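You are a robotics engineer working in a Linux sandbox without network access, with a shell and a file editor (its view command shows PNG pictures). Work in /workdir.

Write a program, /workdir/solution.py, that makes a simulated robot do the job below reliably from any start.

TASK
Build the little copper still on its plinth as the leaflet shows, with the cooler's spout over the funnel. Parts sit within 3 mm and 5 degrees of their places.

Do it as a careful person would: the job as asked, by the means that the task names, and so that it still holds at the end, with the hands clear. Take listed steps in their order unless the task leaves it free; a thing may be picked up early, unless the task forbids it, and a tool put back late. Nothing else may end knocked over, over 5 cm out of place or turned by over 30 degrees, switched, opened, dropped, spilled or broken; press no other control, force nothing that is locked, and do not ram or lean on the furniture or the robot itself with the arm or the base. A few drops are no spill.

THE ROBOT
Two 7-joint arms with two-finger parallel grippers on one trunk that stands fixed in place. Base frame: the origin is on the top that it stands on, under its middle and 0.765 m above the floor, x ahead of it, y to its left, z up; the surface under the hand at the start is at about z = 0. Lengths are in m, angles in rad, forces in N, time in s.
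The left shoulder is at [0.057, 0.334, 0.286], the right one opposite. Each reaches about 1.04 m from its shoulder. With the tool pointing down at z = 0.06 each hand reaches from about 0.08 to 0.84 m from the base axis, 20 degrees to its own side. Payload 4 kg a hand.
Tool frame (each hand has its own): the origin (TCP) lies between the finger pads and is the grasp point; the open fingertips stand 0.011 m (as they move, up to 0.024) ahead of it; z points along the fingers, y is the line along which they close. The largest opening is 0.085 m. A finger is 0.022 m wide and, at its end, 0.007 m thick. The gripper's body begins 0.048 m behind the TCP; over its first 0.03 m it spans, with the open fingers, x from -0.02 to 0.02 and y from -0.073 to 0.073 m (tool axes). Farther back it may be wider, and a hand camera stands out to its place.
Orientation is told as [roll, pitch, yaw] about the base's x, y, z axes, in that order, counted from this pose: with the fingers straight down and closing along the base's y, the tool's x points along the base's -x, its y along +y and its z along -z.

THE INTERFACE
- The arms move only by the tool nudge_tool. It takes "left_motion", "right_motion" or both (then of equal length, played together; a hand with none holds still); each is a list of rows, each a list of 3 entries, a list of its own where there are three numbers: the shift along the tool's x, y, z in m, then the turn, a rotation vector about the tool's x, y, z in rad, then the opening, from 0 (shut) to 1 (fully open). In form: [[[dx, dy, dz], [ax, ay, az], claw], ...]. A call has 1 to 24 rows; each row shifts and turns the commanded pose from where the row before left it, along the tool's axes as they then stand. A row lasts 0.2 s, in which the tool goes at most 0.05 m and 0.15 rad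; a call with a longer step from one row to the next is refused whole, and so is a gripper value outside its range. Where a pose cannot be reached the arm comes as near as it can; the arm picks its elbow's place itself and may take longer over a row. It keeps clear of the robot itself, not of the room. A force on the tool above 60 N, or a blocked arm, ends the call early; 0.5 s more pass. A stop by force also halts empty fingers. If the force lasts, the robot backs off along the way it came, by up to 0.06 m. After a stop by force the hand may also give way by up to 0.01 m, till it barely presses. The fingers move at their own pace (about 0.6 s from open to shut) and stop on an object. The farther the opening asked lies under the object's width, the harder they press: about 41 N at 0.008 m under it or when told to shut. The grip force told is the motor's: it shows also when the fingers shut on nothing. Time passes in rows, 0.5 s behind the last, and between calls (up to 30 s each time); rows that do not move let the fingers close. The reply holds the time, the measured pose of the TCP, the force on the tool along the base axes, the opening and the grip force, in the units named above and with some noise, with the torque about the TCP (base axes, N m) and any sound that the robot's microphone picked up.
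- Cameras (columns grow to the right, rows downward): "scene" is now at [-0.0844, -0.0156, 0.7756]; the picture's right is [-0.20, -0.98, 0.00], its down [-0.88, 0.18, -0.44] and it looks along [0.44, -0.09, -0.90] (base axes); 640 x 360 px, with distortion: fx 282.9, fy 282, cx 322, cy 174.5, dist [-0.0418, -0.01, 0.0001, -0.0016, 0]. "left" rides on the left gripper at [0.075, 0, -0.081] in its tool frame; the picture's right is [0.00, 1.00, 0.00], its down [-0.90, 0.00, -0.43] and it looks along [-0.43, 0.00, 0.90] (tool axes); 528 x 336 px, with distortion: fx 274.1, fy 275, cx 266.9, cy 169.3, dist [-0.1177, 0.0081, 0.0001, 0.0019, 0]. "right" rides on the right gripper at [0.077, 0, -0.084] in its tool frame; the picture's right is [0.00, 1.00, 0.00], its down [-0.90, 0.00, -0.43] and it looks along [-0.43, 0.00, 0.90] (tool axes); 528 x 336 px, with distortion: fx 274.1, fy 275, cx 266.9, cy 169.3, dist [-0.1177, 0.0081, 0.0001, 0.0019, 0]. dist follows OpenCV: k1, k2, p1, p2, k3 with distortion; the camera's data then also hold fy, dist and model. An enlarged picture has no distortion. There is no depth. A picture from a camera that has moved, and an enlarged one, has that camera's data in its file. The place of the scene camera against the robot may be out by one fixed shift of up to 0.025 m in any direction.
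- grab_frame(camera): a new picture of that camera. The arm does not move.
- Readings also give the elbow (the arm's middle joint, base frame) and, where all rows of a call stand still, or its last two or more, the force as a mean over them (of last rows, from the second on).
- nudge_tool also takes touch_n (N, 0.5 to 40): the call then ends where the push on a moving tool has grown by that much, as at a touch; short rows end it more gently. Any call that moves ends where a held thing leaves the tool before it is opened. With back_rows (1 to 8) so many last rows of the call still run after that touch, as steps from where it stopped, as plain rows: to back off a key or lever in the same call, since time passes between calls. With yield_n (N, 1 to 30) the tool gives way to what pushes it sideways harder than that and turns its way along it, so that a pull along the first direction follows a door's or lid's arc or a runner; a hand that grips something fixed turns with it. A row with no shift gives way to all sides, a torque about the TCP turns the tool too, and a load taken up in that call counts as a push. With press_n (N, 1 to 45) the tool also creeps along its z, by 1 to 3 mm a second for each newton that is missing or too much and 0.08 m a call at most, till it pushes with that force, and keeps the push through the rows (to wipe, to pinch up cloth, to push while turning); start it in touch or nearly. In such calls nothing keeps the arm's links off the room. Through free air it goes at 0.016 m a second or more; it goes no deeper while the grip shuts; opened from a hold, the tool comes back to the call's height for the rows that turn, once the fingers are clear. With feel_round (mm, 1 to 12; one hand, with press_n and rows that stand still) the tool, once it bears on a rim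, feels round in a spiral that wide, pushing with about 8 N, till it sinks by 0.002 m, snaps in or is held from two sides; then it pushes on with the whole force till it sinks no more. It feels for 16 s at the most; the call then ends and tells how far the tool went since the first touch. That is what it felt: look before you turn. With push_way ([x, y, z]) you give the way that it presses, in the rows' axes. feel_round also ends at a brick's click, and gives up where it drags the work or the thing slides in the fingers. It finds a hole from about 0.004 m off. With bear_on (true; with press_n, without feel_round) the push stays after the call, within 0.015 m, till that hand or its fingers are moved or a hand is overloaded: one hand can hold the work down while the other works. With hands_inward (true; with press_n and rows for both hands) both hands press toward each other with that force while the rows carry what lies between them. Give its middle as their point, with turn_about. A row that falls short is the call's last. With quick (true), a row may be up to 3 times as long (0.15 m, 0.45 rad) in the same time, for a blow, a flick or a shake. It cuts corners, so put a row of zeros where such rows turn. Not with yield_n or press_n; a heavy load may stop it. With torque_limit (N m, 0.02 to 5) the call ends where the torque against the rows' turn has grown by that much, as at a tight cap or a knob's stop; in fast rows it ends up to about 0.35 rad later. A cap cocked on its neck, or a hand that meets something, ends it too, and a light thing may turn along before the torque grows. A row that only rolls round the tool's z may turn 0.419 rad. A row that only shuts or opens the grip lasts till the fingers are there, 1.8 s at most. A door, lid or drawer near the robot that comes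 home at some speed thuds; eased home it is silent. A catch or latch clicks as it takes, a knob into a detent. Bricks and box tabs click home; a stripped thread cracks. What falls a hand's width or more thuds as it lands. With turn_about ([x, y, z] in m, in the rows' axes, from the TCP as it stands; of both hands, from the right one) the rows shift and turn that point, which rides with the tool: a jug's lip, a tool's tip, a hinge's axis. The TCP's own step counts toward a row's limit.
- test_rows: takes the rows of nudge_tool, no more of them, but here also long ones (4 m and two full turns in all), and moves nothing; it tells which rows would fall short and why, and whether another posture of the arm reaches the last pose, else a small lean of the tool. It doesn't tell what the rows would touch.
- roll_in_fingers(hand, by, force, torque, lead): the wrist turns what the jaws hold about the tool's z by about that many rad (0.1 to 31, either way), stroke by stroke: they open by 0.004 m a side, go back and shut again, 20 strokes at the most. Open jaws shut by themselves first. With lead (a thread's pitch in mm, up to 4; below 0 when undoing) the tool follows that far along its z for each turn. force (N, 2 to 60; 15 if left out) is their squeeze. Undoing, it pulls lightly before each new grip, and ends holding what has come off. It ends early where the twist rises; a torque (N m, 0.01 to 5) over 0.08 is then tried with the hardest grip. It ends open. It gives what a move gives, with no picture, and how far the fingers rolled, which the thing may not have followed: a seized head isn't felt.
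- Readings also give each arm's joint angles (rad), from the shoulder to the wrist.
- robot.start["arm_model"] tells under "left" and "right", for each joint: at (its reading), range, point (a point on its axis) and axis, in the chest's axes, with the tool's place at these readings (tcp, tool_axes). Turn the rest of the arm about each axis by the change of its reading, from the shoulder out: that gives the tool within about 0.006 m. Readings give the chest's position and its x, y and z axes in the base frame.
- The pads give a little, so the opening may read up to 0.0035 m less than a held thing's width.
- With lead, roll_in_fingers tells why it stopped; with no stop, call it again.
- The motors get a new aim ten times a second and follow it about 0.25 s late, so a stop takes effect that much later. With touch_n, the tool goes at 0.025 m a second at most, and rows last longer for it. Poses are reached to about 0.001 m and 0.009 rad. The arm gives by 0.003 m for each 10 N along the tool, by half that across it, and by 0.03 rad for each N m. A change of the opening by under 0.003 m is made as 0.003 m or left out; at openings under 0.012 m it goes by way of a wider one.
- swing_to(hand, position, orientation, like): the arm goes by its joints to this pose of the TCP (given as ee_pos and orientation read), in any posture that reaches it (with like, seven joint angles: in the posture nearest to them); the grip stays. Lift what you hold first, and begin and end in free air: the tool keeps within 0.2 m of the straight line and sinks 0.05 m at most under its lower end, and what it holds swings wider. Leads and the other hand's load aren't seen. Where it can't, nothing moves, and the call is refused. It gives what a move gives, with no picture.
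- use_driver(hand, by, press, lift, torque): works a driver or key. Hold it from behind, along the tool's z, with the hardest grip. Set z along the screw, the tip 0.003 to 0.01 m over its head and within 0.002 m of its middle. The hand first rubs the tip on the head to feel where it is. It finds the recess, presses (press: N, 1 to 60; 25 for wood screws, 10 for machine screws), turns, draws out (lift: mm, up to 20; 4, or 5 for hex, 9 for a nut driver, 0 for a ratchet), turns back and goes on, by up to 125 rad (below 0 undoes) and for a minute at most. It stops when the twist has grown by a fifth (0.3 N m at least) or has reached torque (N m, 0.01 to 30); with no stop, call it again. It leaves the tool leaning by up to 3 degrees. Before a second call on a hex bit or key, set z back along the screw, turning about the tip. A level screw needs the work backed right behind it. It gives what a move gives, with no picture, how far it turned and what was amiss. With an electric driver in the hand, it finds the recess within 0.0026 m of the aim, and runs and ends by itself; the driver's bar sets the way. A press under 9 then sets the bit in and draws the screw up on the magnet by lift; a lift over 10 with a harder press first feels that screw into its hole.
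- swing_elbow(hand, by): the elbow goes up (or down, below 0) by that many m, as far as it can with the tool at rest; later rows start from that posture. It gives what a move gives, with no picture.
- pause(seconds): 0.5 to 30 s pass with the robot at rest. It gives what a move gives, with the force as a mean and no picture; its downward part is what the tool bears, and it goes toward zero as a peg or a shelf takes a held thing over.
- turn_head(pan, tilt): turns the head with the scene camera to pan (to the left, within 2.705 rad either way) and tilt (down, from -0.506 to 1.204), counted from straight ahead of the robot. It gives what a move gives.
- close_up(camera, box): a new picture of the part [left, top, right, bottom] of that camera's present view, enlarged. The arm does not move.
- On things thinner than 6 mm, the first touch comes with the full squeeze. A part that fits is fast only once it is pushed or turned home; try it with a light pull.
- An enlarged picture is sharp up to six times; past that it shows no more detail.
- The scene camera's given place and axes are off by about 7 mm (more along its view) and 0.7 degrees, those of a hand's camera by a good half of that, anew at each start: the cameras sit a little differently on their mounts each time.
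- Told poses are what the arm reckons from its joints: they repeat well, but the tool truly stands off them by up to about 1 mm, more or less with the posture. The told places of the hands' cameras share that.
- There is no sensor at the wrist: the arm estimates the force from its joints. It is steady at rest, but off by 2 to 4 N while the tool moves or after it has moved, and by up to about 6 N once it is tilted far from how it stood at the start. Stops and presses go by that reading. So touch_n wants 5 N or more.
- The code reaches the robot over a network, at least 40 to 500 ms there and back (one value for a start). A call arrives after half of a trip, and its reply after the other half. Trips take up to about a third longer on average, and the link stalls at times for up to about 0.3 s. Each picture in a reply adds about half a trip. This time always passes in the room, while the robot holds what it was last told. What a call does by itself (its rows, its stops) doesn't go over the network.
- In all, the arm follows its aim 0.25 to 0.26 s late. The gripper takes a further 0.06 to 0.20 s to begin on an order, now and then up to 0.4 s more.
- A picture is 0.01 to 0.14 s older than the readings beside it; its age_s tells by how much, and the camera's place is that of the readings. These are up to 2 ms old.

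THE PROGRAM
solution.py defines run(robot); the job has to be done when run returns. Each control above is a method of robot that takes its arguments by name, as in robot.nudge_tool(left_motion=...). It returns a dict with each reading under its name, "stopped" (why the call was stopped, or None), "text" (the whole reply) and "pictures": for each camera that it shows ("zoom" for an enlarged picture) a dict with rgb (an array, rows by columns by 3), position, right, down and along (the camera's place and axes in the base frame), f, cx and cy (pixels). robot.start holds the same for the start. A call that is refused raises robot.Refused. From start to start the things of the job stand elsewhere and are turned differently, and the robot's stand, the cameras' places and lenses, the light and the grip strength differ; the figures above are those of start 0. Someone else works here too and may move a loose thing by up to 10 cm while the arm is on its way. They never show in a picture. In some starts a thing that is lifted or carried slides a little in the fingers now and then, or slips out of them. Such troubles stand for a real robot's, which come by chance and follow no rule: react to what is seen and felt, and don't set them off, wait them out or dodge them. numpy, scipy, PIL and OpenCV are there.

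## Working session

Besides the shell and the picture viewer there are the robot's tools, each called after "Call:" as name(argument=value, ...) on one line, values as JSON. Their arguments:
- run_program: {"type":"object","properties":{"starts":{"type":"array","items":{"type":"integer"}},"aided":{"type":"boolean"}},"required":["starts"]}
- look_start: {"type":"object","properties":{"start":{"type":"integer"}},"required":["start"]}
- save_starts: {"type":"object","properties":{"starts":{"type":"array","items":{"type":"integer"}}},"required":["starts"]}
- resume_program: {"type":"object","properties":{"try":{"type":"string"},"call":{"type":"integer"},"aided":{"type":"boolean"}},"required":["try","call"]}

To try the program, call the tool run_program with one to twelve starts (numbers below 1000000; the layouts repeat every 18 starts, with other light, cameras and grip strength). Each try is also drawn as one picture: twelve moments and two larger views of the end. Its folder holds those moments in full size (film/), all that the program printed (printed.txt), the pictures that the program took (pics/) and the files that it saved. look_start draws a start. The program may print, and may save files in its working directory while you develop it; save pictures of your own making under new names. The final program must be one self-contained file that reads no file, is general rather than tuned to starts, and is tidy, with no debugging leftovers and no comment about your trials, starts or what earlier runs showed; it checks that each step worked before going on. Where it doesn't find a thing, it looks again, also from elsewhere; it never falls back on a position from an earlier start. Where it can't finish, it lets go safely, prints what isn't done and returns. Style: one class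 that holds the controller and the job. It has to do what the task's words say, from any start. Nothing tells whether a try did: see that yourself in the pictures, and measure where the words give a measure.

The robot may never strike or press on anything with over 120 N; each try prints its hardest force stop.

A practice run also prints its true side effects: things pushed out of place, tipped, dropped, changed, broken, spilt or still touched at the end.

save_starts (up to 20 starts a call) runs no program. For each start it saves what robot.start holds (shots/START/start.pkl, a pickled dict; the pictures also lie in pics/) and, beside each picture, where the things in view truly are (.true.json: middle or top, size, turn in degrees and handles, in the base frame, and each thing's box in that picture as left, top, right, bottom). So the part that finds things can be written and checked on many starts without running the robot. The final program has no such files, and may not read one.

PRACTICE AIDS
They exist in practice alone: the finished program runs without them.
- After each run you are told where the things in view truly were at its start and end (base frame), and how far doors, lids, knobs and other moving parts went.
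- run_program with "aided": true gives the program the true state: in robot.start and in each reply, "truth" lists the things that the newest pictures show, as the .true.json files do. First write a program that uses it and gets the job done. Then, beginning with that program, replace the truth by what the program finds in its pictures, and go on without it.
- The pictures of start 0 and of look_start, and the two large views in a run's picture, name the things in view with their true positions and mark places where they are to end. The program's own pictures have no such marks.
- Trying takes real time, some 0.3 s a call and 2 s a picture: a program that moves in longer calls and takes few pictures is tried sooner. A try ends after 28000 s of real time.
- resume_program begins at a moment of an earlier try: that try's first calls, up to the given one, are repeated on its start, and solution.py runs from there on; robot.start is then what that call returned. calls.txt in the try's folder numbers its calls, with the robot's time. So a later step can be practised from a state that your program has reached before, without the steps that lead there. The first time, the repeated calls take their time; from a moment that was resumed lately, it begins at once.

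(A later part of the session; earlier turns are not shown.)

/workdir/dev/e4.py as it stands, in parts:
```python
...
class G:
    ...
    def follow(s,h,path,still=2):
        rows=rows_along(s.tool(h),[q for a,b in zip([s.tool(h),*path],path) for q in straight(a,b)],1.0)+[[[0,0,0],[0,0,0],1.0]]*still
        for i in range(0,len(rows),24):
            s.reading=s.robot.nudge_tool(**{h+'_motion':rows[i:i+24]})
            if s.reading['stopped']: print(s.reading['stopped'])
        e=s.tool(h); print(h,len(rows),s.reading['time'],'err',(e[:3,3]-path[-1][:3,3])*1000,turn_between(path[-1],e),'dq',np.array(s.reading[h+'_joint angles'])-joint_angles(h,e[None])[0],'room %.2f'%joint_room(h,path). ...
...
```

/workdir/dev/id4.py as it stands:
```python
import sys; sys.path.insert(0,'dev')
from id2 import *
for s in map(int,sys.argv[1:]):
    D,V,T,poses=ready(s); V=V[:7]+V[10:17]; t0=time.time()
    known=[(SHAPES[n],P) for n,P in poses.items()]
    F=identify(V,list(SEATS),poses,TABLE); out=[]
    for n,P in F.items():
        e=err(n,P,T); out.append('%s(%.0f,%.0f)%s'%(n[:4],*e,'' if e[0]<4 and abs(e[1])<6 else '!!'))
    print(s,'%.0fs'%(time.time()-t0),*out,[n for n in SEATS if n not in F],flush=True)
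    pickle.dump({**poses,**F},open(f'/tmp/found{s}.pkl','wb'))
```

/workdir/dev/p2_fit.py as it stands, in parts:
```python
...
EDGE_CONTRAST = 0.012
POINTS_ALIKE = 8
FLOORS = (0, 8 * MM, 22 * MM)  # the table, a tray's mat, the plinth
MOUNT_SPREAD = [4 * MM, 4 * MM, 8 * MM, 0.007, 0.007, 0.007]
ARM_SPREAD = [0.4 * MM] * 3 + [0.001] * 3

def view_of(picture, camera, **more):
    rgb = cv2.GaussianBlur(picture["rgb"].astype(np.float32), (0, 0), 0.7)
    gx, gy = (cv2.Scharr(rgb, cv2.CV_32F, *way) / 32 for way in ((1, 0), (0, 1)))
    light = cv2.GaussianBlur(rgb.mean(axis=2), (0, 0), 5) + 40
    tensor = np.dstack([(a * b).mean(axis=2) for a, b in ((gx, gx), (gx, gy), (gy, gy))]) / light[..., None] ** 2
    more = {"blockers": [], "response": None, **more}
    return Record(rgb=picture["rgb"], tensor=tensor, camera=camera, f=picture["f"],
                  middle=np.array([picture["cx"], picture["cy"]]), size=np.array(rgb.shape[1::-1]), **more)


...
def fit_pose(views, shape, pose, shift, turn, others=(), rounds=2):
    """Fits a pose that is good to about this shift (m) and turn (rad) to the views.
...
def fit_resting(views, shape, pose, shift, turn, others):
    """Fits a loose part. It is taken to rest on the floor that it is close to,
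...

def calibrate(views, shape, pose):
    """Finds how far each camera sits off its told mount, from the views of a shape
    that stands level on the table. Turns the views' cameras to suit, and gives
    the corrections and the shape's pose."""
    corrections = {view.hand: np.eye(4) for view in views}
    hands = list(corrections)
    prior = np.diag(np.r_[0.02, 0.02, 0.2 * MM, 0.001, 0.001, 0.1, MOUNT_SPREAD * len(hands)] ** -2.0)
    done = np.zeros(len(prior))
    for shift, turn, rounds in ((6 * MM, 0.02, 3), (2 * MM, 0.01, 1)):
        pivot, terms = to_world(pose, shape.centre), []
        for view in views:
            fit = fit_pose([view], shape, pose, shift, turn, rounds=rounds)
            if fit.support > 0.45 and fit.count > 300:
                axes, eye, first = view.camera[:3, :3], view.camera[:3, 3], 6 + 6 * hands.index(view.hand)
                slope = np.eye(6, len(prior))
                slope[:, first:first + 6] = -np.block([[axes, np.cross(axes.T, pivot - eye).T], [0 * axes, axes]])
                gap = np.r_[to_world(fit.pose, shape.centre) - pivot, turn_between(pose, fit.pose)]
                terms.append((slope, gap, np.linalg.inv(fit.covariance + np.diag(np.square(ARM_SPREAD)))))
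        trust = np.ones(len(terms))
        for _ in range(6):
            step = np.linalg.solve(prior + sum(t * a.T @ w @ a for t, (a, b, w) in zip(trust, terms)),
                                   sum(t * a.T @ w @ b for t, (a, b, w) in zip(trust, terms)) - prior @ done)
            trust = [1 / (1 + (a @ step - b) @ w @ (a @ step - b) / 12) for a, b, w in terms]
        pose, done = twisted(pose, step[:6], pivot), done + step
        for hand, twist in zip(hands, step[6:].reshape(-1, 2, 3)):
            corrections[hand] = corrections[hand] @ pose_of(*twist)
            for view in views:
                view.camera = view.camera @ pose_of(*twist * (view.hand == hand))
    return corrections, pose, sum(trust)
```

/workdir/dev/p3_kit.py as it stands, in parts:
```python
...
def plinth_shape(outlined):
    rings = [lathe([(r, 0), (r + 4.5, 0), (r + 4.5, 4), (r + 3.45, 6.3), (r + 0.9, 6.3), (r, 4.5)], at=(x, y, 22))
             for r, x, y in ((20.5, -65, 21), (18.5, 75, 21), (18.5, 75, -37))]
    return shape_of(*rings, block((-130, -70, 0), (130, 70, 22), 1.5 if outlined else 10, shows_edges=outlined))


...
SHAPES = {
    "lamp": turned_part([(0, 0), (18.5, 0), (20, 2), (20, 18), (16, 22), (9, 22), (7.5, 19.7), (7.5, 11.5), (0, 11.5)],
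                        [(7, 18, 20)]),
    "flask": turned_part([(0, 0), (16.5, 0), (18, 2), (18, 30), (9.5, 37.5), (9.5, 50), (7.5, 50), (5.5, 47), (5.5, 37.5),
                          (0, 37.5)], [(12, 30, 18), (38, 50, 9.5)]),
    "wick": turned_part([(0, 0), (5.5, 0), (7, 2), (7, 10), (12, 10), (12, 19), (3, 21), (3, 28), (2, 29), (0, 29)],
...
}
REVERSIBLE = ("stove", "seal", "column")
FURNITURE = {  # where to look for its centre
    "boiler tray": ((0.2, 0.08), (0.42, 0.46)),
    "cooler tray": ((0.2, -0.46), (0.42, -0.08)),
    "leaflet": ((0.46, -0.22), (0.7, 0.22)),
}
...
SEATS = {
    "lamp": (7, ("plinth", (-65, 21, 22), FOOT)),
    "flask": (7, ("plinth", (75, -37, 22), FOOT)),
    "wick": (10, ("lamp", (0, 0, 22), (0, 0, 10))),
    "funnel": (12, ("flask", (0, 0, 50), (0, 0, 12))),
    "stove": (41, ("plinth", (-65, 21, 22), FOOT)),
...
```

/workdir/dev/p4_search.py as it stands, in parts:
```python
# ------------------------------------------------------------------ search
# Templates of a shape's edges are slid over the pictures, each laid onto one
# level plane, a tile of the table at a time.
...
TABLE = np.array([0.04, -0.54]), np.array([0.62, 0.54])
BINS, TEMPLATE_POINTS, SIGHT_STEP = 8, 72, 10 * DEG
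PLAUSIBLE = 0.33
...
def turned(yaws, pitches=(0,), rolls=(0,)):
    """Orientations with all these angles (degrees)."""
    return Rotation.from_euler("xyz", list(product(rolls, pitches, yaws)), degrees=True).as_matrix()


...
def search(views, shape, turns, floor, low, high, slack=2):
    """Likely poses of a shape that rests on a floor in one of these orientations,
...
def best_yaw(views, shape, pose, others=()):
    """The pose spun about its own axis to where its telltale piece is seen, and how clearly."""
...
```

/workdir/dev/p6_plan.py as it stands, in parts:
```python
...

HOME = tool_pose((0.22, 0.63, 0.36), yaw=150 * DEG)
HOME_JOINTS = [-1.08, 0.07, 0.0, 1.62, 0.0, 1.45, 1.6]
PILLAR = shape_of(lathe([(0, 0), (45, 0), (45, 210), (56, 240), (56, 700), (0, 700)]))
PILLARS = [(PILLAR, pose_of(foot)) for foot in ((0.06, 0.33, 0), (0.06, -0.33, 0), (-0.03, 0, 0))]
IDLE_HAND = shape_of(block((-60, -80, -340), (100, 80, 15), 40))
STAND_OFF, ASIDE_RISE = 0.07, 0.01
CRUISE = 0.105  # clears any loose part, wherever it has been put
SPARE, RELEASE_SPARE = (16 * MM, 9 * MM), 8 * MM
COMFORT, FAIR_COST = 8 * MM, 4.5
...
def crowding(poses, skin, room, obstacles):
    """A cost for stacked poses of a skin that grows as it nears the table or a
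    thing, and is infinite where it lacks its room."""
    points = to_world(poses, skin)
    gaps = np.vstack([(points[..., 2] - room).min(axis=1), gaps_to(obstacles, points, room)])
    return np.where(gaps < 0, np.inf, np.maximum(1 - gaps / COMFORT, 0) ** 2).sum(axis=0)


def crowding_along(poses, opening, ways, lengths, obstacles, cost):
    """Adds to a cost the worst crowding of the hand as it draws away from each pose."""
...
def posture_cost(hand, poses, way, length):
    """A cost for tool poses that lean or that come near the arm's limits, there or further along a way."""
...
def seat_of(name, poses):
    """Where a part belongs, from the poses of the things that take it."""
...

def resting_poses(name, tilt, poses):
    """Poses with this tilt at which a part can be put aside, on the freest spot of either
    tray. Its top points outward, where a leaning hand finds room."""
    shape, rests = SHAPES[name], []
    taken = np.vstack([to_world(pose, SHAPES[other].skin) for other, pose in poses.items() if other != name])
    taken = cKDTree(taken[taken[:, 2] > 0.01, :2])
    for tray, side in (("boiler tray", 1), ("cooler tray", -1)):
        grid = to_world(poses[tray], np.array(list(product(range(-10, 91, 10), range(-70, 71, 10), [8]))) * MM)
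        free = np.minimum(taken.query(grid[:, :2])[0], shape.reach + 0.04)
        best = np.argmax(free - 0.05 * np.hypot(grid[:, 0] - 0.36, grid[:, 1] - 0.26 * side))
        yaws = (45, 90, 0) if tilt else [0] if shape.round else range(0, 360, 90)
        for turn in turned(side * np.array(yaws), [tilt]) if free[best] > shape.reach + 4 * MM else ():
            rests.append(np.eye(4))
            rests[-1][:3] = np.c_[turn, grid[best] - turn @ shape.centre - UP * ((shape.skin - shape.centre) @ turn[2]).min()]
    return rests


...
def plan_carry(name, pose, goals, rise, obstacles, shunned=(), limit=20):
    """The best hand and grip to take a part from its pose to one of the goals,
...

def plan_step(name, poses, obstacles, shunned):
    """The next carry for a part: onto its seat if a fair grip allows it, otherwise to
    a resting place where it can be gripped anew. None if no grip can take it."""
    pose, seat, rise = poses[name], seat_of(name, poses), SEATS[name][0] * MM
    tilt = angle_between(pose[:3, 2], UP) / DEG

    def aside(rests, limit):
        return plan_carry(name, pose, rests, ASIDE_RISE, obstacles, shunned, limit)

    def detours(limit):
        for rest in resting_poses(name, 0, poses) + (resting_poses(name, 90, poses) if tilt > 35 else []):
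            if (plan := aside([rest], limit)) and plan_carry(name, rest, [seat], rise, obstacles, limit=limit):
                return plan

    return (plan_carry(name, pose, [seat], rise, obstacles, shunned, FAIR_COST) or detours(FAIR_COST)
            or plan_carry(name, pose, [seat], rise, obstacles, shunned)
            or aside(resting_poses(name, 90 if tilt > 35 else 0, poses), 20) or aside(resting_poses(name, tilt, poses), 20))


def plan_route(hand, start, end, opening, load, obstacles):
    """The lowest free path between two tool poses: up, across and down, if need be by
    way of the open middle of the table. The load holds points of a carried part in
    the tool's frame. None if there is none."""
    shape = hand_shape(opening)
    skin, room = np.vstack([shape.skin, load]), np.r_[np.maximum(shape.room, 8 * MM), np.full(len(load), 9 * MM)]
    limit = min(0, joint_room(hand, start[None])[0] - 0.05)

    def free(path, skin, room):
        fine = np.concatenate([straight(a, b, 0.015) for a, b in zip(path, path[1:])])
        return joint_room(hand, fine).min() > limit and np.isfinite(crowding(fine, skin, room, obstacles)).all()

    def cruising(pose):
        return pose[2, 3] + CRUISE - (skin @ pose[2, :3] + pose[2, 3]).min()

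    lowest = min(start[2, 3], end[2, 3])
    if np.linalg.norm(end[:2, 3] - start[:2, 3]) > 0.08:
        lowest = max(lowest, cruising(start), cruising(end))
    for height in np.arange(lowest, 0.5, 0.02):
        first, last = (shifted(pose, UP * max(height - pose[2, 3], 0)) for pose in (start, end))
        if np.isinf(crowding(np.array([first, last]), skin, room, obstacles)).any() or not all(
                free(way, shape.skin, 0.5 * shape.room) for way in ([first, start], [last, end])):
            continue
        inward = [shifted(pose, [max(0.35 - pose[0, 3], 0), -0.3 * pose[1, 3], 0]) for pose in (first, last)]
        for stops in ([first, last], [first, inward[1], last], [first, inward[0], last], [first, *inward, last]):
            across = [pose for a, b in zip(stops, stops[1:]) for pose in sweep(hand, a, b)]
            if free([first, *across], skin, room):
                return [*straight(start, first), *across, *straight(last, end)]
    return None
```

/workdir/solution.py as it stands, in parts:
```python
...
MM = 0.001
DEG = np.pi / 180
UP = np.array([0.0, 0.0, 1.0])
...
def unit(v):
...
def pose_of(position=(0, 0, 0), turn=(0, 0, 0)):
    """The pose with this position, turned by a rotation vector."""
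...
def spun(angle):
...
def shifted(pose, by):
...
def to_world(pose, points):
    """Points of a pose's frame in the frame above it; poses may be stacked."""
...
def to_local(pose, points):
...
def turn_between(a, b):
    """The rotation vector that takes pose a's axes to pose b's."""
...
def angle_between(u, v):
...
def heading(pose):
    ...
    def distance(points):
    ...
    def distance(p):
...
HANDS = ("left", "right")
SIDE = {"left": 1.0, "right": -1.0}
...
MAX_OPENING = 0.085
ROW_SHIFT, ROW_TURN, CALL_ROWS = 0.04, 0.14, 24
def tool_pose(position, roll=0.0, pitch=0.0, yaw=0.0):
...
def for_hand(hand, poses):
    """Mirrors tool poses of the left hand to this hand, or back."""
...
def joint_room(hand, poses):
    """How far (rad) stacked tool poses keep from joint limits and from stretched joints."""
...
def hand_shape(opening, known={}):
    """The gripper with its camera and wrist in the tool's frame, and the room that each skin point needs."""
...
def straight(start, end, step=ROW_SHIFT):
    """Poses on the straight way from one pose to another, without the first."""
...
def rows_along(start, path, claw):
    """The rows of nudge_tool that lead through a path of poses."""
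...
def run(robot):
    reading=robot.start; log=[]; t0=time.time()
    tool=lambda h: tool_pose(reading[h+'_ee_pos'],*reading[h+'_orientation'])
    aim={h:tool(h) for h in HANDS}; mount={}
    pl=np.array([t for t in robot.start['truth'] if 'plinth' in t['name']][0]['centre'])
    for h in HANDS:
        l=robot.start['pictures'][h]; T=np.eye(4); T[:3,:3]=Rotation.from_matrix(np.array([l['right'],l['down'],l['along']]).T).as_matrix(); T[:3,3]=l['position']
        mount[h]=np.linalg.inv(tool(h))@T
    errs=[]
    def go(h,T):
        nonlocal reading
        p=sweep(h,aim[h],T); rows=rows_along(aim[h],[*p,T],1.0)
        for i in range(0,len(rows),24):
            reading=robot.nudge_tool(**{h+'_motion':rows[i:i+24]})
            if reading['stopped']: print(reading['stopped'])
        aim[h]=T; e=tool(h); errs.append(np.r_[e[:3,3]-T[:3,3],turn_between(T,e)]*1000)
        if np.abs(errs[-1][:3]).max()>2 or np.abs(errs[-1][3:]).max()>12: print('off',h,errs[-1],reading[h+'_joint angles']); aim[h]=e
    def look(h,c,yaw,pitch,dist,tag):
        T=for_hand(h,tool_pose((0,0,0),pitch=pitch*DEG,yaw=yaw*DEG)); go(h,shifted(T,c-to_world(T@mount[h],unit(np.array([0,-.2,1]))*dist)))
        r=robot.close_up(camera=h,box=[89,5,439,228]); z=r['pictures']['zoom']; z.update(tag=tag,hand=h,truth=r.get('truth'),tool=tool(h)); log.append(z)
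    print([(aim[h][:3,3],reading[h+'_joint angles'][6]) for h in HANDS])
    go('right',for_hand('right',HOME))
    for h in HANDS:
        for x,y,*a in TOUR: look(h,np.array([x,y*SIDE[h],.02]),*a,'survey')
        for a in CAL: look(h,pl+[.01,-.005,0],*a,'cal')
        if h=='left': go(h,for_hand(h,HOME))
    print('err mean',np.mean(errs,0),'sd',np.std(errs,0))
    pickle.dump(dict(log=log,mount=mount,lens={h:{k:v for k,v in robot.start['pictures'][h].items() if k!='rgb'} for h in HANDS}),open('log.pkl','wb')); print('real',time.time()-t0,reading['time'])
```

```bash
cd /workdir && cat > /tmp/edit.py <<'E'
s=open('dev/p6_plan.py').read()
s=s.replace("yaws = (45, 90, 0) if tilt else [0] if shape.round else range(0, 360, 90)","yaws = range(0, 360, 45) if tilt or not shape.round else [0]")
s=s.replace('''on the freest spot of either
    tray. Its top points outward, where a leaning hand finds room."""''','''on the freest spot of either tray."""''').replace("turned(side * np.array(yaws), [tilt])","turned(yaws, [tilt])")
old=s[s.index('def plan_step'):s.index('def plan_route')]
new='''def obstacles_among(poses, *left_out):
    return PILLARS + [(SHAPES[name], pose) for name, pose in poses.items() if name not in left_out]


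def plan_aside(name, poses, shunned=()):
    """A carry that puts a part on a free spot, standing, lying or at least as it is."""
    tilt = angle_between(poses[name][:3, 2], UP) / DEG
    for rests in (resting_poses(name, angle, poses) for angle in (90 * (tilt > 50), tilt)):
        if plan := plan_carry(name, poses[name], rests, ASIDE_RISE, obstacles_among(poses, name), shunned):
            return plan
    return None


def plan_step(name, poses, loose, shunned):
    """The next carry toward seating a part: onto its seat if a fair grip allows it, else to a
    place where it can be gripped anew, else a carry of the loose part that is in the way."""
    pose, seat, rise = poses[name], seat_of(name, poses), SEATS[name][0] * MM
    obstacles = obstacles_among(poses, name)

    def detour():
        rests = resting_poses(name, 0, poses) + (resting_poses(name, 90, poses) if pose[2, 2] < 0.8 else [])
        best, limit = None, 2 * FAIR_COST
        for rest in rests:
            first = plan_carry(name, pose, [rest], ASIDE_RISE, obstacles, shunned, min(limit, FAIR_COST))
            if second := first and plan_carry(name, rest, [seat], rise, obstacles, limit=min(limit - first.cost, FAIR_COST)):
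                best, limit = first, first.cost + second.cost - 0.3
        return best

    def clearing():
        gaps = {other: min(np.linalg.norm(poses[other][:2, 3] - p[:2, 3]) for p in (pose, seat)) - SHAPES[other].reach
                for other in loose if other != name}
        plans = (plan_aside(other, poses) for other in sorted(gaps, key=gaps.get) if gaps[other] < 0.1)
        return next(filter(None, plans), None)

    return (plan_carry(name, pose, [seat], rise, obstacles, shunned, FAIR_COST) or detour()
            or plan_carry(name, pose, [seat], rise, obstacles, shunned) or plan_aside(name, poses, shunned) or clearing())


def aimed(mount, target, yaw, pitch, distance):
    """The tool pose from which a camera on this mount sees a target, clear above the fingers."""
    pose = tool_pose((0, 0, 0), pitch=pitch * DEG, yaw=yaw * DEG)
    return shifted(pose, target - to_world(pose @ mount, unit(np.array([0, -0.2, 1])) * distance))


def plan_look(hand, mount, target, direction, distance, obstacles):
    """The cost and the tool pose of the best look at a target from about this direction and distance."""
    stops = list(product(range(0, 360, 20), (-30, -15, 0, 15, 30), distance * np.array([1, 1.2, 1.45, 1.75])))
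    poses = np.array([aimed(mount, target, *stop) for stop in stops])
    sight = (poses @ mount)[:, :3, 3] - target
    cost = (posture_cost(hand, poses, UP, 0.05) + 4 * angle_between(sight, direction)
            + np.linalg.norm(sight, axis=1) / distance + np.where(poses[:, 2, 3] < CRUISE + 0.02, np.inf, 0))
    cost = crowding_along(poses, MAX_OPENING, UP, (-0.015, 0.02), obstacles, cost)
    return cost.min(), poses[cost.argmin()]


'''
s=s.replace(old,new)
s=s.replace("return [*straight(start, first), *across, *straight(last, end)]","return [*straight(start, first), first, *across, last, *straight(last, end)]")
open('dev/p6_plan.py','w').write(s)
s=open('dev/p2_fit.py').read()
s=s.replace('''def view_of(''','''def camera_pose(picture):
    axes = Rotation.from_matrix(np.array([picture["right"], picture["down"], picture["along"]]).T)
    return pose_of(picture["position"], axes.as_rotvec())


def zoom_box(lens, camera, points):
    """The box of a camera's picture that holds these points, in the picture's own proportions."""
    size = np.array(lens["rgb"].shape[1::-1])
    local = to_local(camera, points)
    flat = np.clip(local[:, :2] / np.maximum(local[:, 2:], 0.02), -1.2, 1.2)
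    square = np.sum(flat ** 2, axis=1, keepdims=True)
    pixels = lens["f"] * flat * (1 + lens["dist"][0] * square + lens["dist"][1] * square ** 2) + [lens["cx"], lens["cy"]]
    low, high = np.clip(pixels.min(axis=0) - 12, 0, size), np.clip(pixels.max(axis=0) + 12, 0, size)
    half = size / 2 * max(*((high - low) / size), 1 / MAX_ZOOM)
    middle = np.clip((low + high) / 2, half, size - half)
    return np.round(np.r_[middle - half, middle + half]).astype(int).tolist()


def view_of(''',1).replace("POINTS_ALIKE = 8\n","POINTS_ALIKE = 8\nMAX_ZOOM = 2.2\n")
s=s.replace('''def calibrate(''','''def fit_held(view, shape, pose):
    """Fits a held part's pose in the tool's frame. One picture says little about
    its distance, so that is mostly kept, unless the part has slid in the fingers."""
    to_tool = np.linalg.inv(view.tool)
    blockers = [(other, to_tool @ where, depth) for other, where, depth in view.fingers]
    view = Record(**{**vars(view), "camera": to_tool @ view.camera, "blockers": blockers})
    fit = fit_pose([view], shape, pose, np.array([1.2, 0.6, 1.2]) * MM, [0.01, 0.025, 0.01])
    slid = fit_pose([view], shape, pose, np.array([5, 1, 6]) * MM, [0.03, 0.15, 0.06], rounds=3)
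    if slid.support > fit.support + 0.06:
        return slid
    centre = to_world(fit.pose, shape.centre)
    sight = unit(centre - view.camera[:3, 3])
    gap = (centre - to_world(pose, shape.centre)) @ sight
    fit.pose = shifted(fit.pose, -sight * np.clip(0.7 * gap, -MM, MM))
    return fit


def calibrate(''')
open('dev/p2_fit.py','w').write(s)
E
python /tmp/edit.py
cat > dev/p7_job.py <<'E'


# ------------------------------------------------------------------ the job

# Looks of the left hand, mirrored for the right: the spot (x, y), the tool's yaw and pitch (degrees), the distance.
TOUR = [(0.22, 0.36, 165, 0, 0.37), (0.29, 0.33, 90, 0, 0.37), (0.42, 0.36, 25, 0, 0.37), (0.26, 0.31, 20, 8, 0.37),
        (0.34, 0.06, -15, 0, 0.35), (0.40, 0.24, 180, 0, 0.37), (0.28, 0.17, 230, 10, 0.35)]
PLINTH_LOOKS = [(175, 0, 0.24), (85, -12, 0.27), (30, 18, 0.24)]
FAR_SPOTS = [(0.12, 0.45), (0.08, 0.17), (0.25, 0.0), (0.43, 0.1), (0.56, 0.38)]
SQUEEZE, TOUCH, HOVER = 8 * MM, 8.0, 0.022
SEEN = 0.3
MAX_STEPS, MAX_TROUBLES = 60, 6


class StillBuilder:
    """Drives the robot, keeps track of where things are, and builds the still.
    A step that goes wrong raises RuntimeError; a fresh look and another try follow."""

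    def __init__(self, robot):
        self.robot, self.reading, self.lens = robot, robot.start, robot.start["pictures"]
        self.aim = {hand: self.tool(hand) for hand in HANDS}
        self.opening = dict.fromkeys(HANDS, MAX_OPENING)
        self.told_mount = {hand: np.linalg.inv(self.aim[hand]) @ camera_pose(self.lens[hand]) for hand in HANDS}
        self.mount = dict(self.told_mount)
        self.poses, self.built, self.held = {}, [], None
        self.shunned = {name: [] for name in SEATS}

    # Moving

    def tool(self, hand):
        return tool_pose(self.reading[hand + "_ee_pos"], *self.reading[hand + "_orientation"])

    def holds(self, hand):
        return self.held is not None and self.held.hand == hand

    def move(self, hand, path, opening=None, **options):
        """Leads the tool through a path of poses; tells whether it got to the end."""
        self.opening[hand] = opening or self.opening[hand]
        for first in range(0, len(path), CALL_ROWS):
            leg = path[first:first + CALL_ROWS]
            rows = rows_along(self.aim[hand], leg, self.opening[hand] / MAX_OPENING)
            self.reading = self.robot.nudge_tool(**{hand + "_motion": rows}, **options)
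            tool = self.tool(hand)
            arrived = (not self.reading["stopped"] and np.linalg.norm(tool[:3, 3] - leg[-1][:3, 3]) < 6 * MM
                       and np.linalg.norm(turn_between(tool, leg[-1])) < 0.04)
            self.aim[hand] = leg[-1] if arrived else tool
            if self.holds(hand) and self.reading[hand + "_width"] < self.held.width - 5 * MM:
                name, self.held = self.held.name, None
                raise RuntimeError(f"the {name} slipped out of the fingers")
            if not arrived:
                return False
        return True

    def go(self, hand, pose, opening=None, step=ROW_SHIFT, **options):
        return self.move(hand, straight(self.aim[hand], pose, step), opening, **options)

    def travel(self, hand, end, opening=None):
        """Takes the tool to a pose along a free route, with the other hand out of the way."""
        other = HANDS[hand == "left"]
        if end is not PARKED[hand]:
            self.park(other)
        opening = self.opening[hand] if self.holds(hand) else opening or self.opening[hand]
        load = to_world(self.held.pose, SHAPES[self.held.name].skin) if self.holds(hand) else np.zeros((0, 3))
        widths = {self.held.width} if self.holds(hand) else {opening, self.opening[hand]}
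        obstacles = obstacles_among(self.poses) + [(IDLE_HAND, self.aim[other])]
        path = plan_route(hand, self.aim[hand], end, max(widths), load, obstacles)
        if path is None:
            raise RuntimeError(f"the {hand} hand finds no free way")
        if not self.move(hand, path, opening):
            raise RuntimeError(f"the {hand} arm fell short: {self.reading['stopped']}")

    def park(self, hand):
        if np.linalg.norm(self.aim[hand][:3, 3] - PARKED[hand][:3, 3]) > 0.02:
            self.travel(hand, PARKED[hand])

    def unwind(self, hand):
        """Lifts the hand clear of everything and swings the arm to its parked posture."""
        self.go(hand, shifted(self.aim[hand], UP * max(HOME[2, 3] - self.aim[hand][2, 3], 0)))
        self.reading = self.robot.swing_to(hand=hand, position=PARKED[hand][:3, 3].tolist(), like=HOME_JOINTS,
                                           orientation=[0.0, 0.0, SIDE[hand] * HOME_YAW])
        self.aim[hand] = self.tool(hand)

    # Seeing

    def look(self, hand, points=None):
        """A view of these points, or else of all that lies clear above the fingers."""
        box = SURVEY_BOX if points is None else zoom_box(self.lens[hand], self.tool(hand) @ self.mount[hand], points)
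        self.reading = self.robot.close_up(camera=hand, box=box)
        picture = self.reading["pictures"]["zoom"]
        tool = camera_pose(picture) @ np.linalg.inv(self.told_mount[hand])
        width = round(max(self.reading[hand + "_width"], 0), 3)
        fingers = [(finger, tool, -1.0 * MM) for finger in hand_shape(width).fingers]
        load = [(SHAPES[self.held.name], tool @ self.held.pose, -2 * MM)] if self.holds(hand) else []
        return view_of(picture, tool @ self.mount[hand], hand=hand, tool=tool, fingers=fingers, blockers=fingers + load)

    def look_from(self, hand, target, yaw, pitch, distance):
        """A wide view from a set stop, or from farther back if the still is in the way."""
        fingers = hand_shape(MAX_OPENING)
        for more in (0, 0.04, 0.08, 0.12):
            pose = aimed(self.mount[hand], target, SIDE[hand] * yaw, pitch, distance + more)
            if np.isfinite(crowding(pose[None], fingers.skin, 0.02, obstacles_among(self.poses)[len(PILLARS):])):
                break
        self.travel(hand, pose, MAX_OPENING)
        return self.look(hand)

    def look_at(self, target, direction, distance, points=None):
        """A view of a target from about this direction, by the free hand that suits best."""
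        plans = {hand: plan_look(hand, self.mount[hand], target, direction, distance, obstacles_among(self.poses))
                 for hand in HANDS if not self.holds(hand)}
        hand = min(plans, key=lambda hand: plans[hand][0] + 2 * np.linalg.norm(self.aim[hand][:2, 3] - target[:2]))
        self.travel(hand, plans[hand][1], MAX_OPENING)
        return self.look(hand, points)

    def outline(self, name):
        return to_world(self.poses[name], SHAPES[name].skin)

    def others(self, name):
        return obstacles_among(self.poses, name)[len(PILLARS):]

    def fit_standing(self, views, name, pose, shift):
        """Fits the plinth or a seated part, whose height is known."""
        turn = [0.002, 0.002, 0.005] if name == "plinth" else [0.01, 0.01, 0.03]
        return fit_pose(views, SHAPES[name], pose, [shift, shift, 0.05 * MM], turn, self.others(name))

    def fit_loose(self, views, name):
        return fit_resting(views, SHAPES[name], self.poses[name], 2 * MM, 0.06, self.others(name))

    def tour(self, hand):
        return [self.look_from(hand, (x, SIDE[hand] * y, 0.02), *stop) for x, y, *stop in TOUR]

    def find_plinth(self, views):
        guess = search(views, OUTLINED_PLINTH, turned(range(0, 360, 4)), 0, *PLINTH_REGION, slack=4)[0]
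        return guess.pose

    def survey(self):
        """Finds the plinth, sets the hand cameras right on it, and finds all else."""
        views = self.tour("left") + self.tour("right")
        plinth = self.find_plinth(views)
        near = [self.look_from(hand, plinth[:3, 3] + UP * 0.02, *stop) for hand in HANDS[::-1] for stop in PLINTH_LOOKS]
        corrections, plinth, trust = calibrate(views + near, SHAPES["plinth"], plinth)
        if trust < 5:
            raise RuntimeError("the plinth is not seen clearly")
        self.mount = {hand: self.mount[hand] @ corrections[hand] for hand in HANDS}
        self.poses["plinth"] = plinth
        for name, region in FURNITURE.items():
            guesses = search(views, SHAPES[name], turned(np.arange(-21, 22, 1.5)), -SHAPES[name].sunk, *np.array(region))
            fits = [fit_pose(views, SHAPES[name], g.pose, [5 * MM, 5 * MM, 0.05 * MM], [0.001, 0.001, 0.02]) for g in guesses[:3]]
            self.poses[name] = max(fits, key=lambda fit: fit.support).pose
        self.find_missing(views)

    def missing(self):
        return [name for name in SEATS if name not in self.poses and not (self.held and self.held.name == name)]

    def find_missing(self, views):
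        """Finds the parts whose place is unknown, looking farther afield if need be."""
        self.poses.update(identify(views, self.missing(), self.poses, TABLE))
        for side in (1, -1):
            if self.missing():
                views += [self.look_at(np.array([x, side * y, 0.02]), np.array([lean, -0.2 * side, 1]), 0.3)
                          for x, y in FAR_SPOTS for lean in (-0.2, 0.4)]
                self.poses.update(identify(views, self.missing(), self.poses, WHOLE_TABLE))

    def take_stock(self):
        """Looks over the table anew and follows up whatever has left its place."""
        views = [view for hand in HANDS if not self.holds(hand) for view in self.tour(hand)]
        before = self.poses["plinth"]
        fit = self.fit_standing(views, "plinth", before, 2 * MM)
        if fit.support < SEEN + 0.1:
            fit = fit_pose(views, SHAPES["plinth"], self.find_plinth(views), [5 * MM, 5 * MM, 0.05 * MM], [0.001, 0.001, 0.05], rounds=3)
        if fit.support > SEEN + 0.1:
            for name in ["plinth", *self.built]:
                self.poses[name] = fit.pose @ np.linalg.inv(before) @ self.poses[name]
        for name in [name for name in SEATS if name in self.poses and name not in self.built]:
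            fit = self.fit_loose(views, name)
            if fit.support > SEEN:
                self.poses[name] = fit.pose
            elif fit.count > 100:
                del self.poses[name]
        self.find_missing(views)

    def find_yaw(self, name):
        """Looks at the spout of the tub or the link of the coil, from more sides until it is plain."""
        shape, views = SHAPES[name], []
        for side in (0, 180, 90, 270):
            pose = self.poses[name]
            outward = (pose @ spun(side * DEG))[:3, :2] @ unit(shape.telltale.centre[:2])
            views.append(self.look_at(to_world(pose, shape.centre), UP + 0.35 * outward, 0.2, self.outline(name)))
            fit = fit_pose(views, shape, pose, 2 * MM, 0.03, self.others(name))
            if fit.support < SEEN:
                raise RuntimeError(f"the {name} is not where it was")
            pose, margin = best_yaw(views, shape, fit.pose, self.others(name))
            if margin > 10:
                self.poses[name] = fit_pose(views, shape, pose, 1 * MM, 0.03, self.others(name)).pose
                return

    # Handling

    def sight(self, plan):
        """Brings the hand before a part and fits the part anew; tells whether the plan still holds."""
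        name, hand = plan.name, plan.hand
        before, shape = self.poses[name], SHAPES[name]
        self.travel(hand, before @ plan.grip @ DRAWN_BACK, plan.opening)
        fit = self.fit_loose([self.look(hand, self.outline(name))], name)
        if fit.support < SEEN:
            raise RuntimeError(f"the {name} is not where it was")
        self.poses[name] = fit.pose
        return (np.linalg.norm(to_world(fit.pose, shape.centre) - to_world(before, shape.centre)) < 4 * MM
                and np.linalg.norm(turn_between(before, fit.pose)) < 6 * DEG)

    def pick_up(self, plan):
        """Grips a part that the hand stands before, and lifts it."""
        name, hand = plan.name, plan.hand
        pick = self.poses[name] @ plan.grip
        self.shunned[name].append(pick)
        self.go(hand, pick @ pose_of(UP * (0.01 - STAND_OFF)))
        self.go(hand, pick @ pose_of(UP * -0.012), touch_n=TOUCH) and self.go(hand, pick, step=3 * MM, touch_n=TOUCH)
        if np.linalg.norm(self.tool(hand)[:3, 3] - pick[:3, 3]) > 2.5 * MM:
            self.go(hand, pick @ DRAWN_BACK)
            raise RuntimeError(f"the fingers met something on their way to the {name}")
        self.move(hand, [pick, pick], plan.width - SQUEEZE)
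        if abs(self.reading[hand + "_width"] - plan.width + 1 * MM) > 3.5 * MM:
            self.move(hand, [pick], plan.opening)
            self.go(hand, pick @ DRAWN_BACK)
            raise RuntimeError(f"the fingers did not close on the {name} as they should")
        in_hand = np.linalg.inv(self.tool(hand)) @ self.poses.pop(name)
        in_hand[1, 3] = np.linalg.inv(plan.grip)[1, 3]
        self.held = Record(name=name, hand=hand, width=plan.width, pose=in_hand, goal=plan.goal)
        self.shunned[name].pop()
        self.go(hand, shifted(pick, plan.way * 0.016), step=5 * MM)
        if not self.go(hand, shifted(pick, plan.way * max(0.06, SEATS[name][0] * MM + 0.02)), step=0.015):
            raise RuntimeError(f"the {name} does not come free")

    def refit_held(self, view):
        fit = fit_held(view, SHAPES[self.held.name], self.held.pose)
        if fit.support > SEEN:
            self.held.pose = fit.pose

    def place_for(self, goal):
        """The tool pose that brings the held part to a goal; a round part keeps its spin."""
        if SHAPES[self.held.name].round:
            goal = goal @ spun(turn_between(goal, self.aim[self.held.hand] @ self.held.pose) @ goal[:3, 2])
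        return goal @ np.linalg.inv(self.held.pose)

    def line_up(self, name, hand, height):
        """Fits the held part and the things that take it, and gives the tool pose that seats it."""
        hosts = [host for host, _, _ in SEATS[name][1:]]
        place = self.place_for(seat_of(name, self.poses))
        mouths = np.vstack([to_world(self.poses[host], np.multiply(point, MM)) + MOUTH for host, point, _ in SEATS[name][1:]])
        toward = unit((place @ self.mount[hand] - place)[:3, 3] * [1, 1, 0])
        views = []
        for aside in (0.04, 0):
            hover = shifted(place, UP * height - toward * aside)
            if aside and not self.is_free(hand, hover):
                continue
            self.go(hand, hover, step=0.02)
            views.append(self.look(hand, np.vstack([mouths, to_world(hover @ self.held.pose, SHAPES[name].skin)])))
        self.refit_held(views[-1])
        for host in hosts:
            fit = self.fit_standing(views, host, self.poses[host], 1.5 * MM)
            if fit.support > SEEN:
                self.poses[host] = fit.pose
            elif fit.count > 60:
                raise RuntimeError(f"the {host} is not where it was")
        return self.place_for(seat_of(name, self.poses))

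    def is_free(self, hand, pose):
        fingers = hand_shape(self.held.width)
        skin = np.vstack([fingers.skin, to_world(self.held.pose, SHAPES[self.held.name].skin)])
        poses = straight(self.aim[hand], pose, 0.01)
        return joint_room(hand, poses).min() > 0 and np.isfinite(crowding(poses, skin, 6 * MM, obstacles_among(self.poses))).all()

    def lower(self, hand, place, rise):
        """Lowers the held part until it is borne; gives how far it stands above the place."""
        self.go(hand, shifted(place, UP * (rise + 0.012)), step=0.01)
        for height, step in ((rise + 3 * MM, 5 * MM), (max(rise - 6 * MM, 4 * MM), 2 * MM), (4 * MM, 4 * MM), (-6 * MM, 1.5 * MM)):
            if not self.go(hand, shifted(place, UP * height), step=step, touch_n=TOUCH):
                break
        return self.tool(hand)[2, 3] - place[2, 3]

    def let_go(self):
        hand, name = self.held.hand, self.held.name
        self.poses[name] = self.tool(hand) @ self.held.pose
        width, self.held = self.held.width, None
        self.move(hand, [self.aim[hand]] * 2, width + RELEASE_SPARE)
        back = self.aim[hand] @ DRAWN_BACK
        self.go(hand, self.aim[hand] @ pose_of(UP * -0.02), step=7 * MM)
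        self.go(hand, back, step=0.02)

    def seat(self, place):
        """Carries the held part to its seat, sets it in and checks that it sits."""
        name, hand = self.held.name, self.held.hand
        rise = SEATS[name][0] * MM
        self.travel(hand, shifted(place, UP * (rise + HOVER)))
        for _ in range(3):
            place = self.line_up(name, hand, rise + HOVER)
            if self.lower(hand, place, rise) < 2.5 * MM:
                break
            self.go(hand, shifted(self.aim[hand], UP * (place[2, 3] + rise + HOVER - self.aim[hand][2, 3])), step=8 * MM)
        else:
            raise RuntimeError(f"the {name} does not go in")
        self.let_go()
        seat = seat_of(name, self.poses)
        self.poses[name][2, 3] = seat[2, 3]
        fit = self.fit_standing([self.look(hand, self.outline(name))], name, self.poses[name], 1.5 * MM)
        if fit.support < SEEN:
            raise RuntimeError(f"the {name} is not seen in its seat")
        self.poses[name] = fit.pose
        if SHAPES[name].telltale:
            self.find_yaw(name)
        if is_seated(name, self.poses):
            self.poses[name] = pose_of([*self.poses[name][:2, 3], seat[2, 3]], UP * heading(self.poses[name]))
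            self.built.append(name)

    def put_aside(self, place):
        """Sets the held part down on a free spot."""
        hand = self.held.hand
        self.travel(hand, shifted(place, UP * 0.035))
        self.refit_held(self.look(hand, to_world(self.aim[hand] @ self.held.pose, SHAPES[self.held.name].skin)))
        self.lower(hand, self.place_for(self.held.goal), 0)
        self.let_go()

    # The job

    def advance(self, name):
        """Makes one carry toward seating a part."""
        if name not in self.poses:
            raise RuntimeError(f"the {name} is not found")
        if SHAPES[name].telltale:
            self.find_yaw(name)
        for _ in range(3):
            loose = [other for other in SEATS if other in self.poses and other not in self.built]
            plan = plan_step(name, self.poses, loose, self.shunned[name])
            if plan is None:
                raise RuntimeError(f"no grip can take the {name}")
            if self.sight(plan):
                break
        self.pick_up(plan)
        if np.allclose(plan.goal, seat_of(name, self.poses)):
            self.seat(plan.place)
        else:
            self.put_aside(plan.place)

    def build(self):
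        for hand in HANDS:
            self.unwind(hand)
        self.survey()
        troubles = Counter()
        for _ in range(MAX_STEPS):
            name = next((name for name in SEATS if name not in self.built), None)
            if name is None:
                break
            try:
                self.advance(name)
            except RuntimeError as trouble:
                print(trouble)
                troubles[name] += 1
                if troubles[name] > 1 or self.held:
                    return
                self.take_stock()
        for hand in HANDS:
            self.park(hand)


def run(robot):
    StillBuilder(robot).build()
E
cat > /tmp/edit.py <<'E'
s=open('dev/p6_plan.py').read()
s=s.replace("HOME = tool_pose((0.22, 0.63, 0.36), yaw=150 * DEG)\n","HOME_YAW = 150 * DEG\nHOME = tool_pose((0.22, 0.63, 0.36), yaw=HOME_YAW)\nPARKED = {hand: for_hand(hand, HOME) for hand in HANDS}\n")
s=s.replace("CRUISE = ","DRAWN_BACK = pose_of(UP * -STAND_OFF)\nCRUISE = ")
s=s.replace('''def resting_poses''','''def is_seated(name, poses):
    shape, seat, pose = SHAPES[name], seat_of(name, poses), poses[name]
    turn = angle_between(pose[:3, 2], UP) if shape.round else np.linalg.norm(turn_between(pose, seat))
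    return np.linalg.norm(to_world(pose, shape.centre) - to_world(seat, shape.centre)) < 2.5 * MM and turn < 3.5 * DEG


def resting_poses''')
open('dev/p6_plan.py','w').write(s)
s=open('dev/p3_kit.py').read()
s=s.replace("REVERSIBLE =","OUTLINED_PLINTH = plinth_shape(outlined=True)\nPLINTH_REGION = np.array([0.15, -0.25]), np.array([0.45, 0.25])\nREVERSIBLE =")
open('dev/p3_kit.py','w').write(s)
s=open('dev/p4_search.py').read()
s=s.replace("BINS, TEMPLATE_POINTS","WHOLE_TABLE = np.array([-0.06, -0.56]), np.array([0.7, 0.56])\nBINS, TEMPLATE_POINTS",1)
open('dev/p4_search.py','w').write(s)
s=open('dev/p7_job.py').read()
s=s.replace("-SHAPES[name].sunk,","SHAPES[name].low[2],").replace("SQUEEZE, TOUCH","SURVEY_BOX = [89, 5, 439, 228]\nMOUTH = 0.032 * np.array([[1, 0, 0], [-1, 0, 0], [0, 1, 0], [0, -1, 0]])\nSQUEEZE, TOUCH",1)
open('dev/p7_job.py','w').write(s)
E
python /tmp/edit.py
cat > dev/tail.py <<'E'


# ======================= dev tail (logging only) =======================
import pickle, time, traceback
np.set_printoptions(precision=2, suppress=True, linewidth=200)
NAMES=dict(zip("lamp wick stove boiler seal column basket head flask funnel pedestal tub coil pipe thermometer plinth".split(),"spirit lamp,wick holder,still stove,still boiler,still seal ring,still column,lavender basket,still head,lavender water flask,tiny enamel funnel,cooler pedestal,little cooler tub,cooling coil,swan neck pipe,still thermometer,copper still plinth".split(',')))
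LOG=[]; PICS=[]; TRUTH={}; B=[None]; T0=time.time()
def note(*a):
    LOG.append('%6.1f '%B[0].reading['time']+' '.join(str(x) for x in a))
def brief(*a):
    note(*a); print(*a)
def _wrap(name,after,before=None):
    f=getattr(StillBuilder,name)
    def g(self,*a,**k):
        ctx=before(self,*a,**k) if before else None
        r=f(self,*a,**k); after(self,r,ctx,*a,**k); return r
    setattr(StillBuilder,name,g)
def _truth(self):
    for t in self.reading.get('truth') or []:
        for k,v in NAMES.items():
            if v==t['name']: TRUTH[k]=t
def _terr(name,P):
    t=TRUTH.get(name)
    return '' if not t else 'truth d %s tilt %s yaw %s'%((to_world(P,SHAPES[name].centre)-t['centre'])*1000,t.get('tilt'),t.get('yaw'))
def _d(name,A,C):
    c=SHAPES[name].centre; return '%s %s'%((to_world(C,c)-to_world(A,c))*1000,turn_between(A,C)/DEG)
def _move(self,r,ctx,hand,path,opening=None,**o):
    T=self.tool(hand); _truth(self); R=self.reading
    note('  move',hand[0],len(path),'touch' if o else '','ok' if r else 'SHORT %s'%R['stopped'],'z %.1f'%(T[2,3]*1000),'err',(T[:3,3]-path[-1][:3,3])*1000,turn_between(path[-1],T)*1000,'F',np.array(R[hand+'_ft_force']),'w %.1f/%.0f'%(R[hand+'_width']*1000,R[hand+'_grip_force']),'' if r else R[hand+'_joint angles'])
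_wrap('move',_move)
def _look(self,v,ctx,hand,points=None):
    _truth(self); v.index=len(PICS)
    PICS.append(dict(jpg=cv2.imencode('.png',v.rgb)[1],f=v.f,middle=v.middle,camera=v.camera,tool=v.tool,hand=hand,width=self.reading[hand+'_width'],poses=dict(self.poses),built=list(self.built),held=self.held and dict(vars(self.held)),truth=dict(TRUTH),time=self.reading['time']))
    note('  look',hand[0],'#%d'%v.index,'f %.0f'%v.f)
_wrap('look',_look)
_wrap('fit_loose',lambda self,r,ctx,views,name:note(' loose',name,'sup %.2f n %d'%(r.support,r.count),_d(name,self.poses[name],r.pose),'tilt %.1f'%(angle_between(r.pose[:3,2],UP)/DEG),_terr(name,r.pose)))
_wrap('fit_standing',lambda self,r,ctx,views,name,pose,shift:note(' standing',name,'sup %.2f n %d'%(r.support,r.count),_d(name,pose,r.pose),_terr(name,r.pose)))
_wrap('find_yaw',lambda self,r,ctx,name:note(' yaw',name,_d(name,ctx,self.poses[name]),'%.1f'%(heading(self.poses[name])/DEG),_terr(name,self.poses[name])),lambda self,name:self.poses[name])
_wrap('lower',lambda self,r,ctx,hand,place,rise:note(' LOWER',self.held.name,'above %.1f'%(r*1000),'lateral',(self.tool(hand)-place)[:2,3]*1000,'F',np.array(self.reading[hand+'_ft_force']),_terr(self.held.name,self.tool(hand)@self.held.pose)))
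_wrap('sight',lambda *a:None,lambda self,p:note('PLAN',p.name,p.hand,'cost %.1f w %.0f open %.0f lean %.0f>%.0f'%(p.cost,p.width*1000,p.opening*1000,angle_between((self.poses[p.name]@p.grip)[:3,2],-UP)/DEG,angle_between(p.place[:3,2],-UP)/DEG),'goal',p.goal[:3,3]*1000,'real %.0f'%(time.time()-T0)))
_fit_held=fit_held
def fit_held(view,shape,pose):
    r=_fit_held(view,shape,pose); n=B[0].held.name; note(' held',n,'sup %.2f n %d'%(r.support,r.count),_d(n,pose,r.pose),_terr(n,view.tool@r.pose)); return r
_identify=identify
def identify(views,names,known,region):
    r=_identify(views,names,known,region); note('IDENT',names,'->',{n:np.round(p[:3,3],3).tolist() for n,p in r.items()},'real %.0f'%(time.time()-T0)); return r
_calibrate=calibrate
def calibrate(*a):
    r=_calibrate(*a); note('CAL trust %.1f'%r[2],r[1][:3,3]*1000,heading(r[1])/DEG,[(c[:3,3]*1000,turn_between(np.eye(4),c)*1000) for c in r[0].values()]); return r
_print=print
def print(*a):
    _print('%.0f'%B[0].reading['time'],*a); note('PRINT',*a)
def run(robot):
    B[0]=b=StillBuilder(robot)
    try: b.build()
    except Exception: note(traceback.format_exc()); _print(traceback.format_exc()[-700:])
    _print('built',len(b.built),'sim %.0f real %.0f'%(b.reading['time'],time.time()-T0))
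    open('log.txt','w').write('\n'.join(LOG)+'\n'); pickle.dump(dict(pics=PICS,mount=b.mount,told=b.told_mount,poses=b.poses),open('log.pkl','wb'))
E
cat > dev/build.sh <<'E'
#!/bin/sh
# dev/build.sh [dev]: joins the pieces into solution.py, with the logging tail if asked
cd /workdir && cat dev/p[0-9]_*.py > solution.py
[ "$1" = dev ] && cat dev/tail.py >> solution.py
python -c "import solution" && wc -l solution.py; rm -rf __pycache__
E
chmod +x dev/build.sh; dev/build.sh dev
```

```text
1592 solution.py
```

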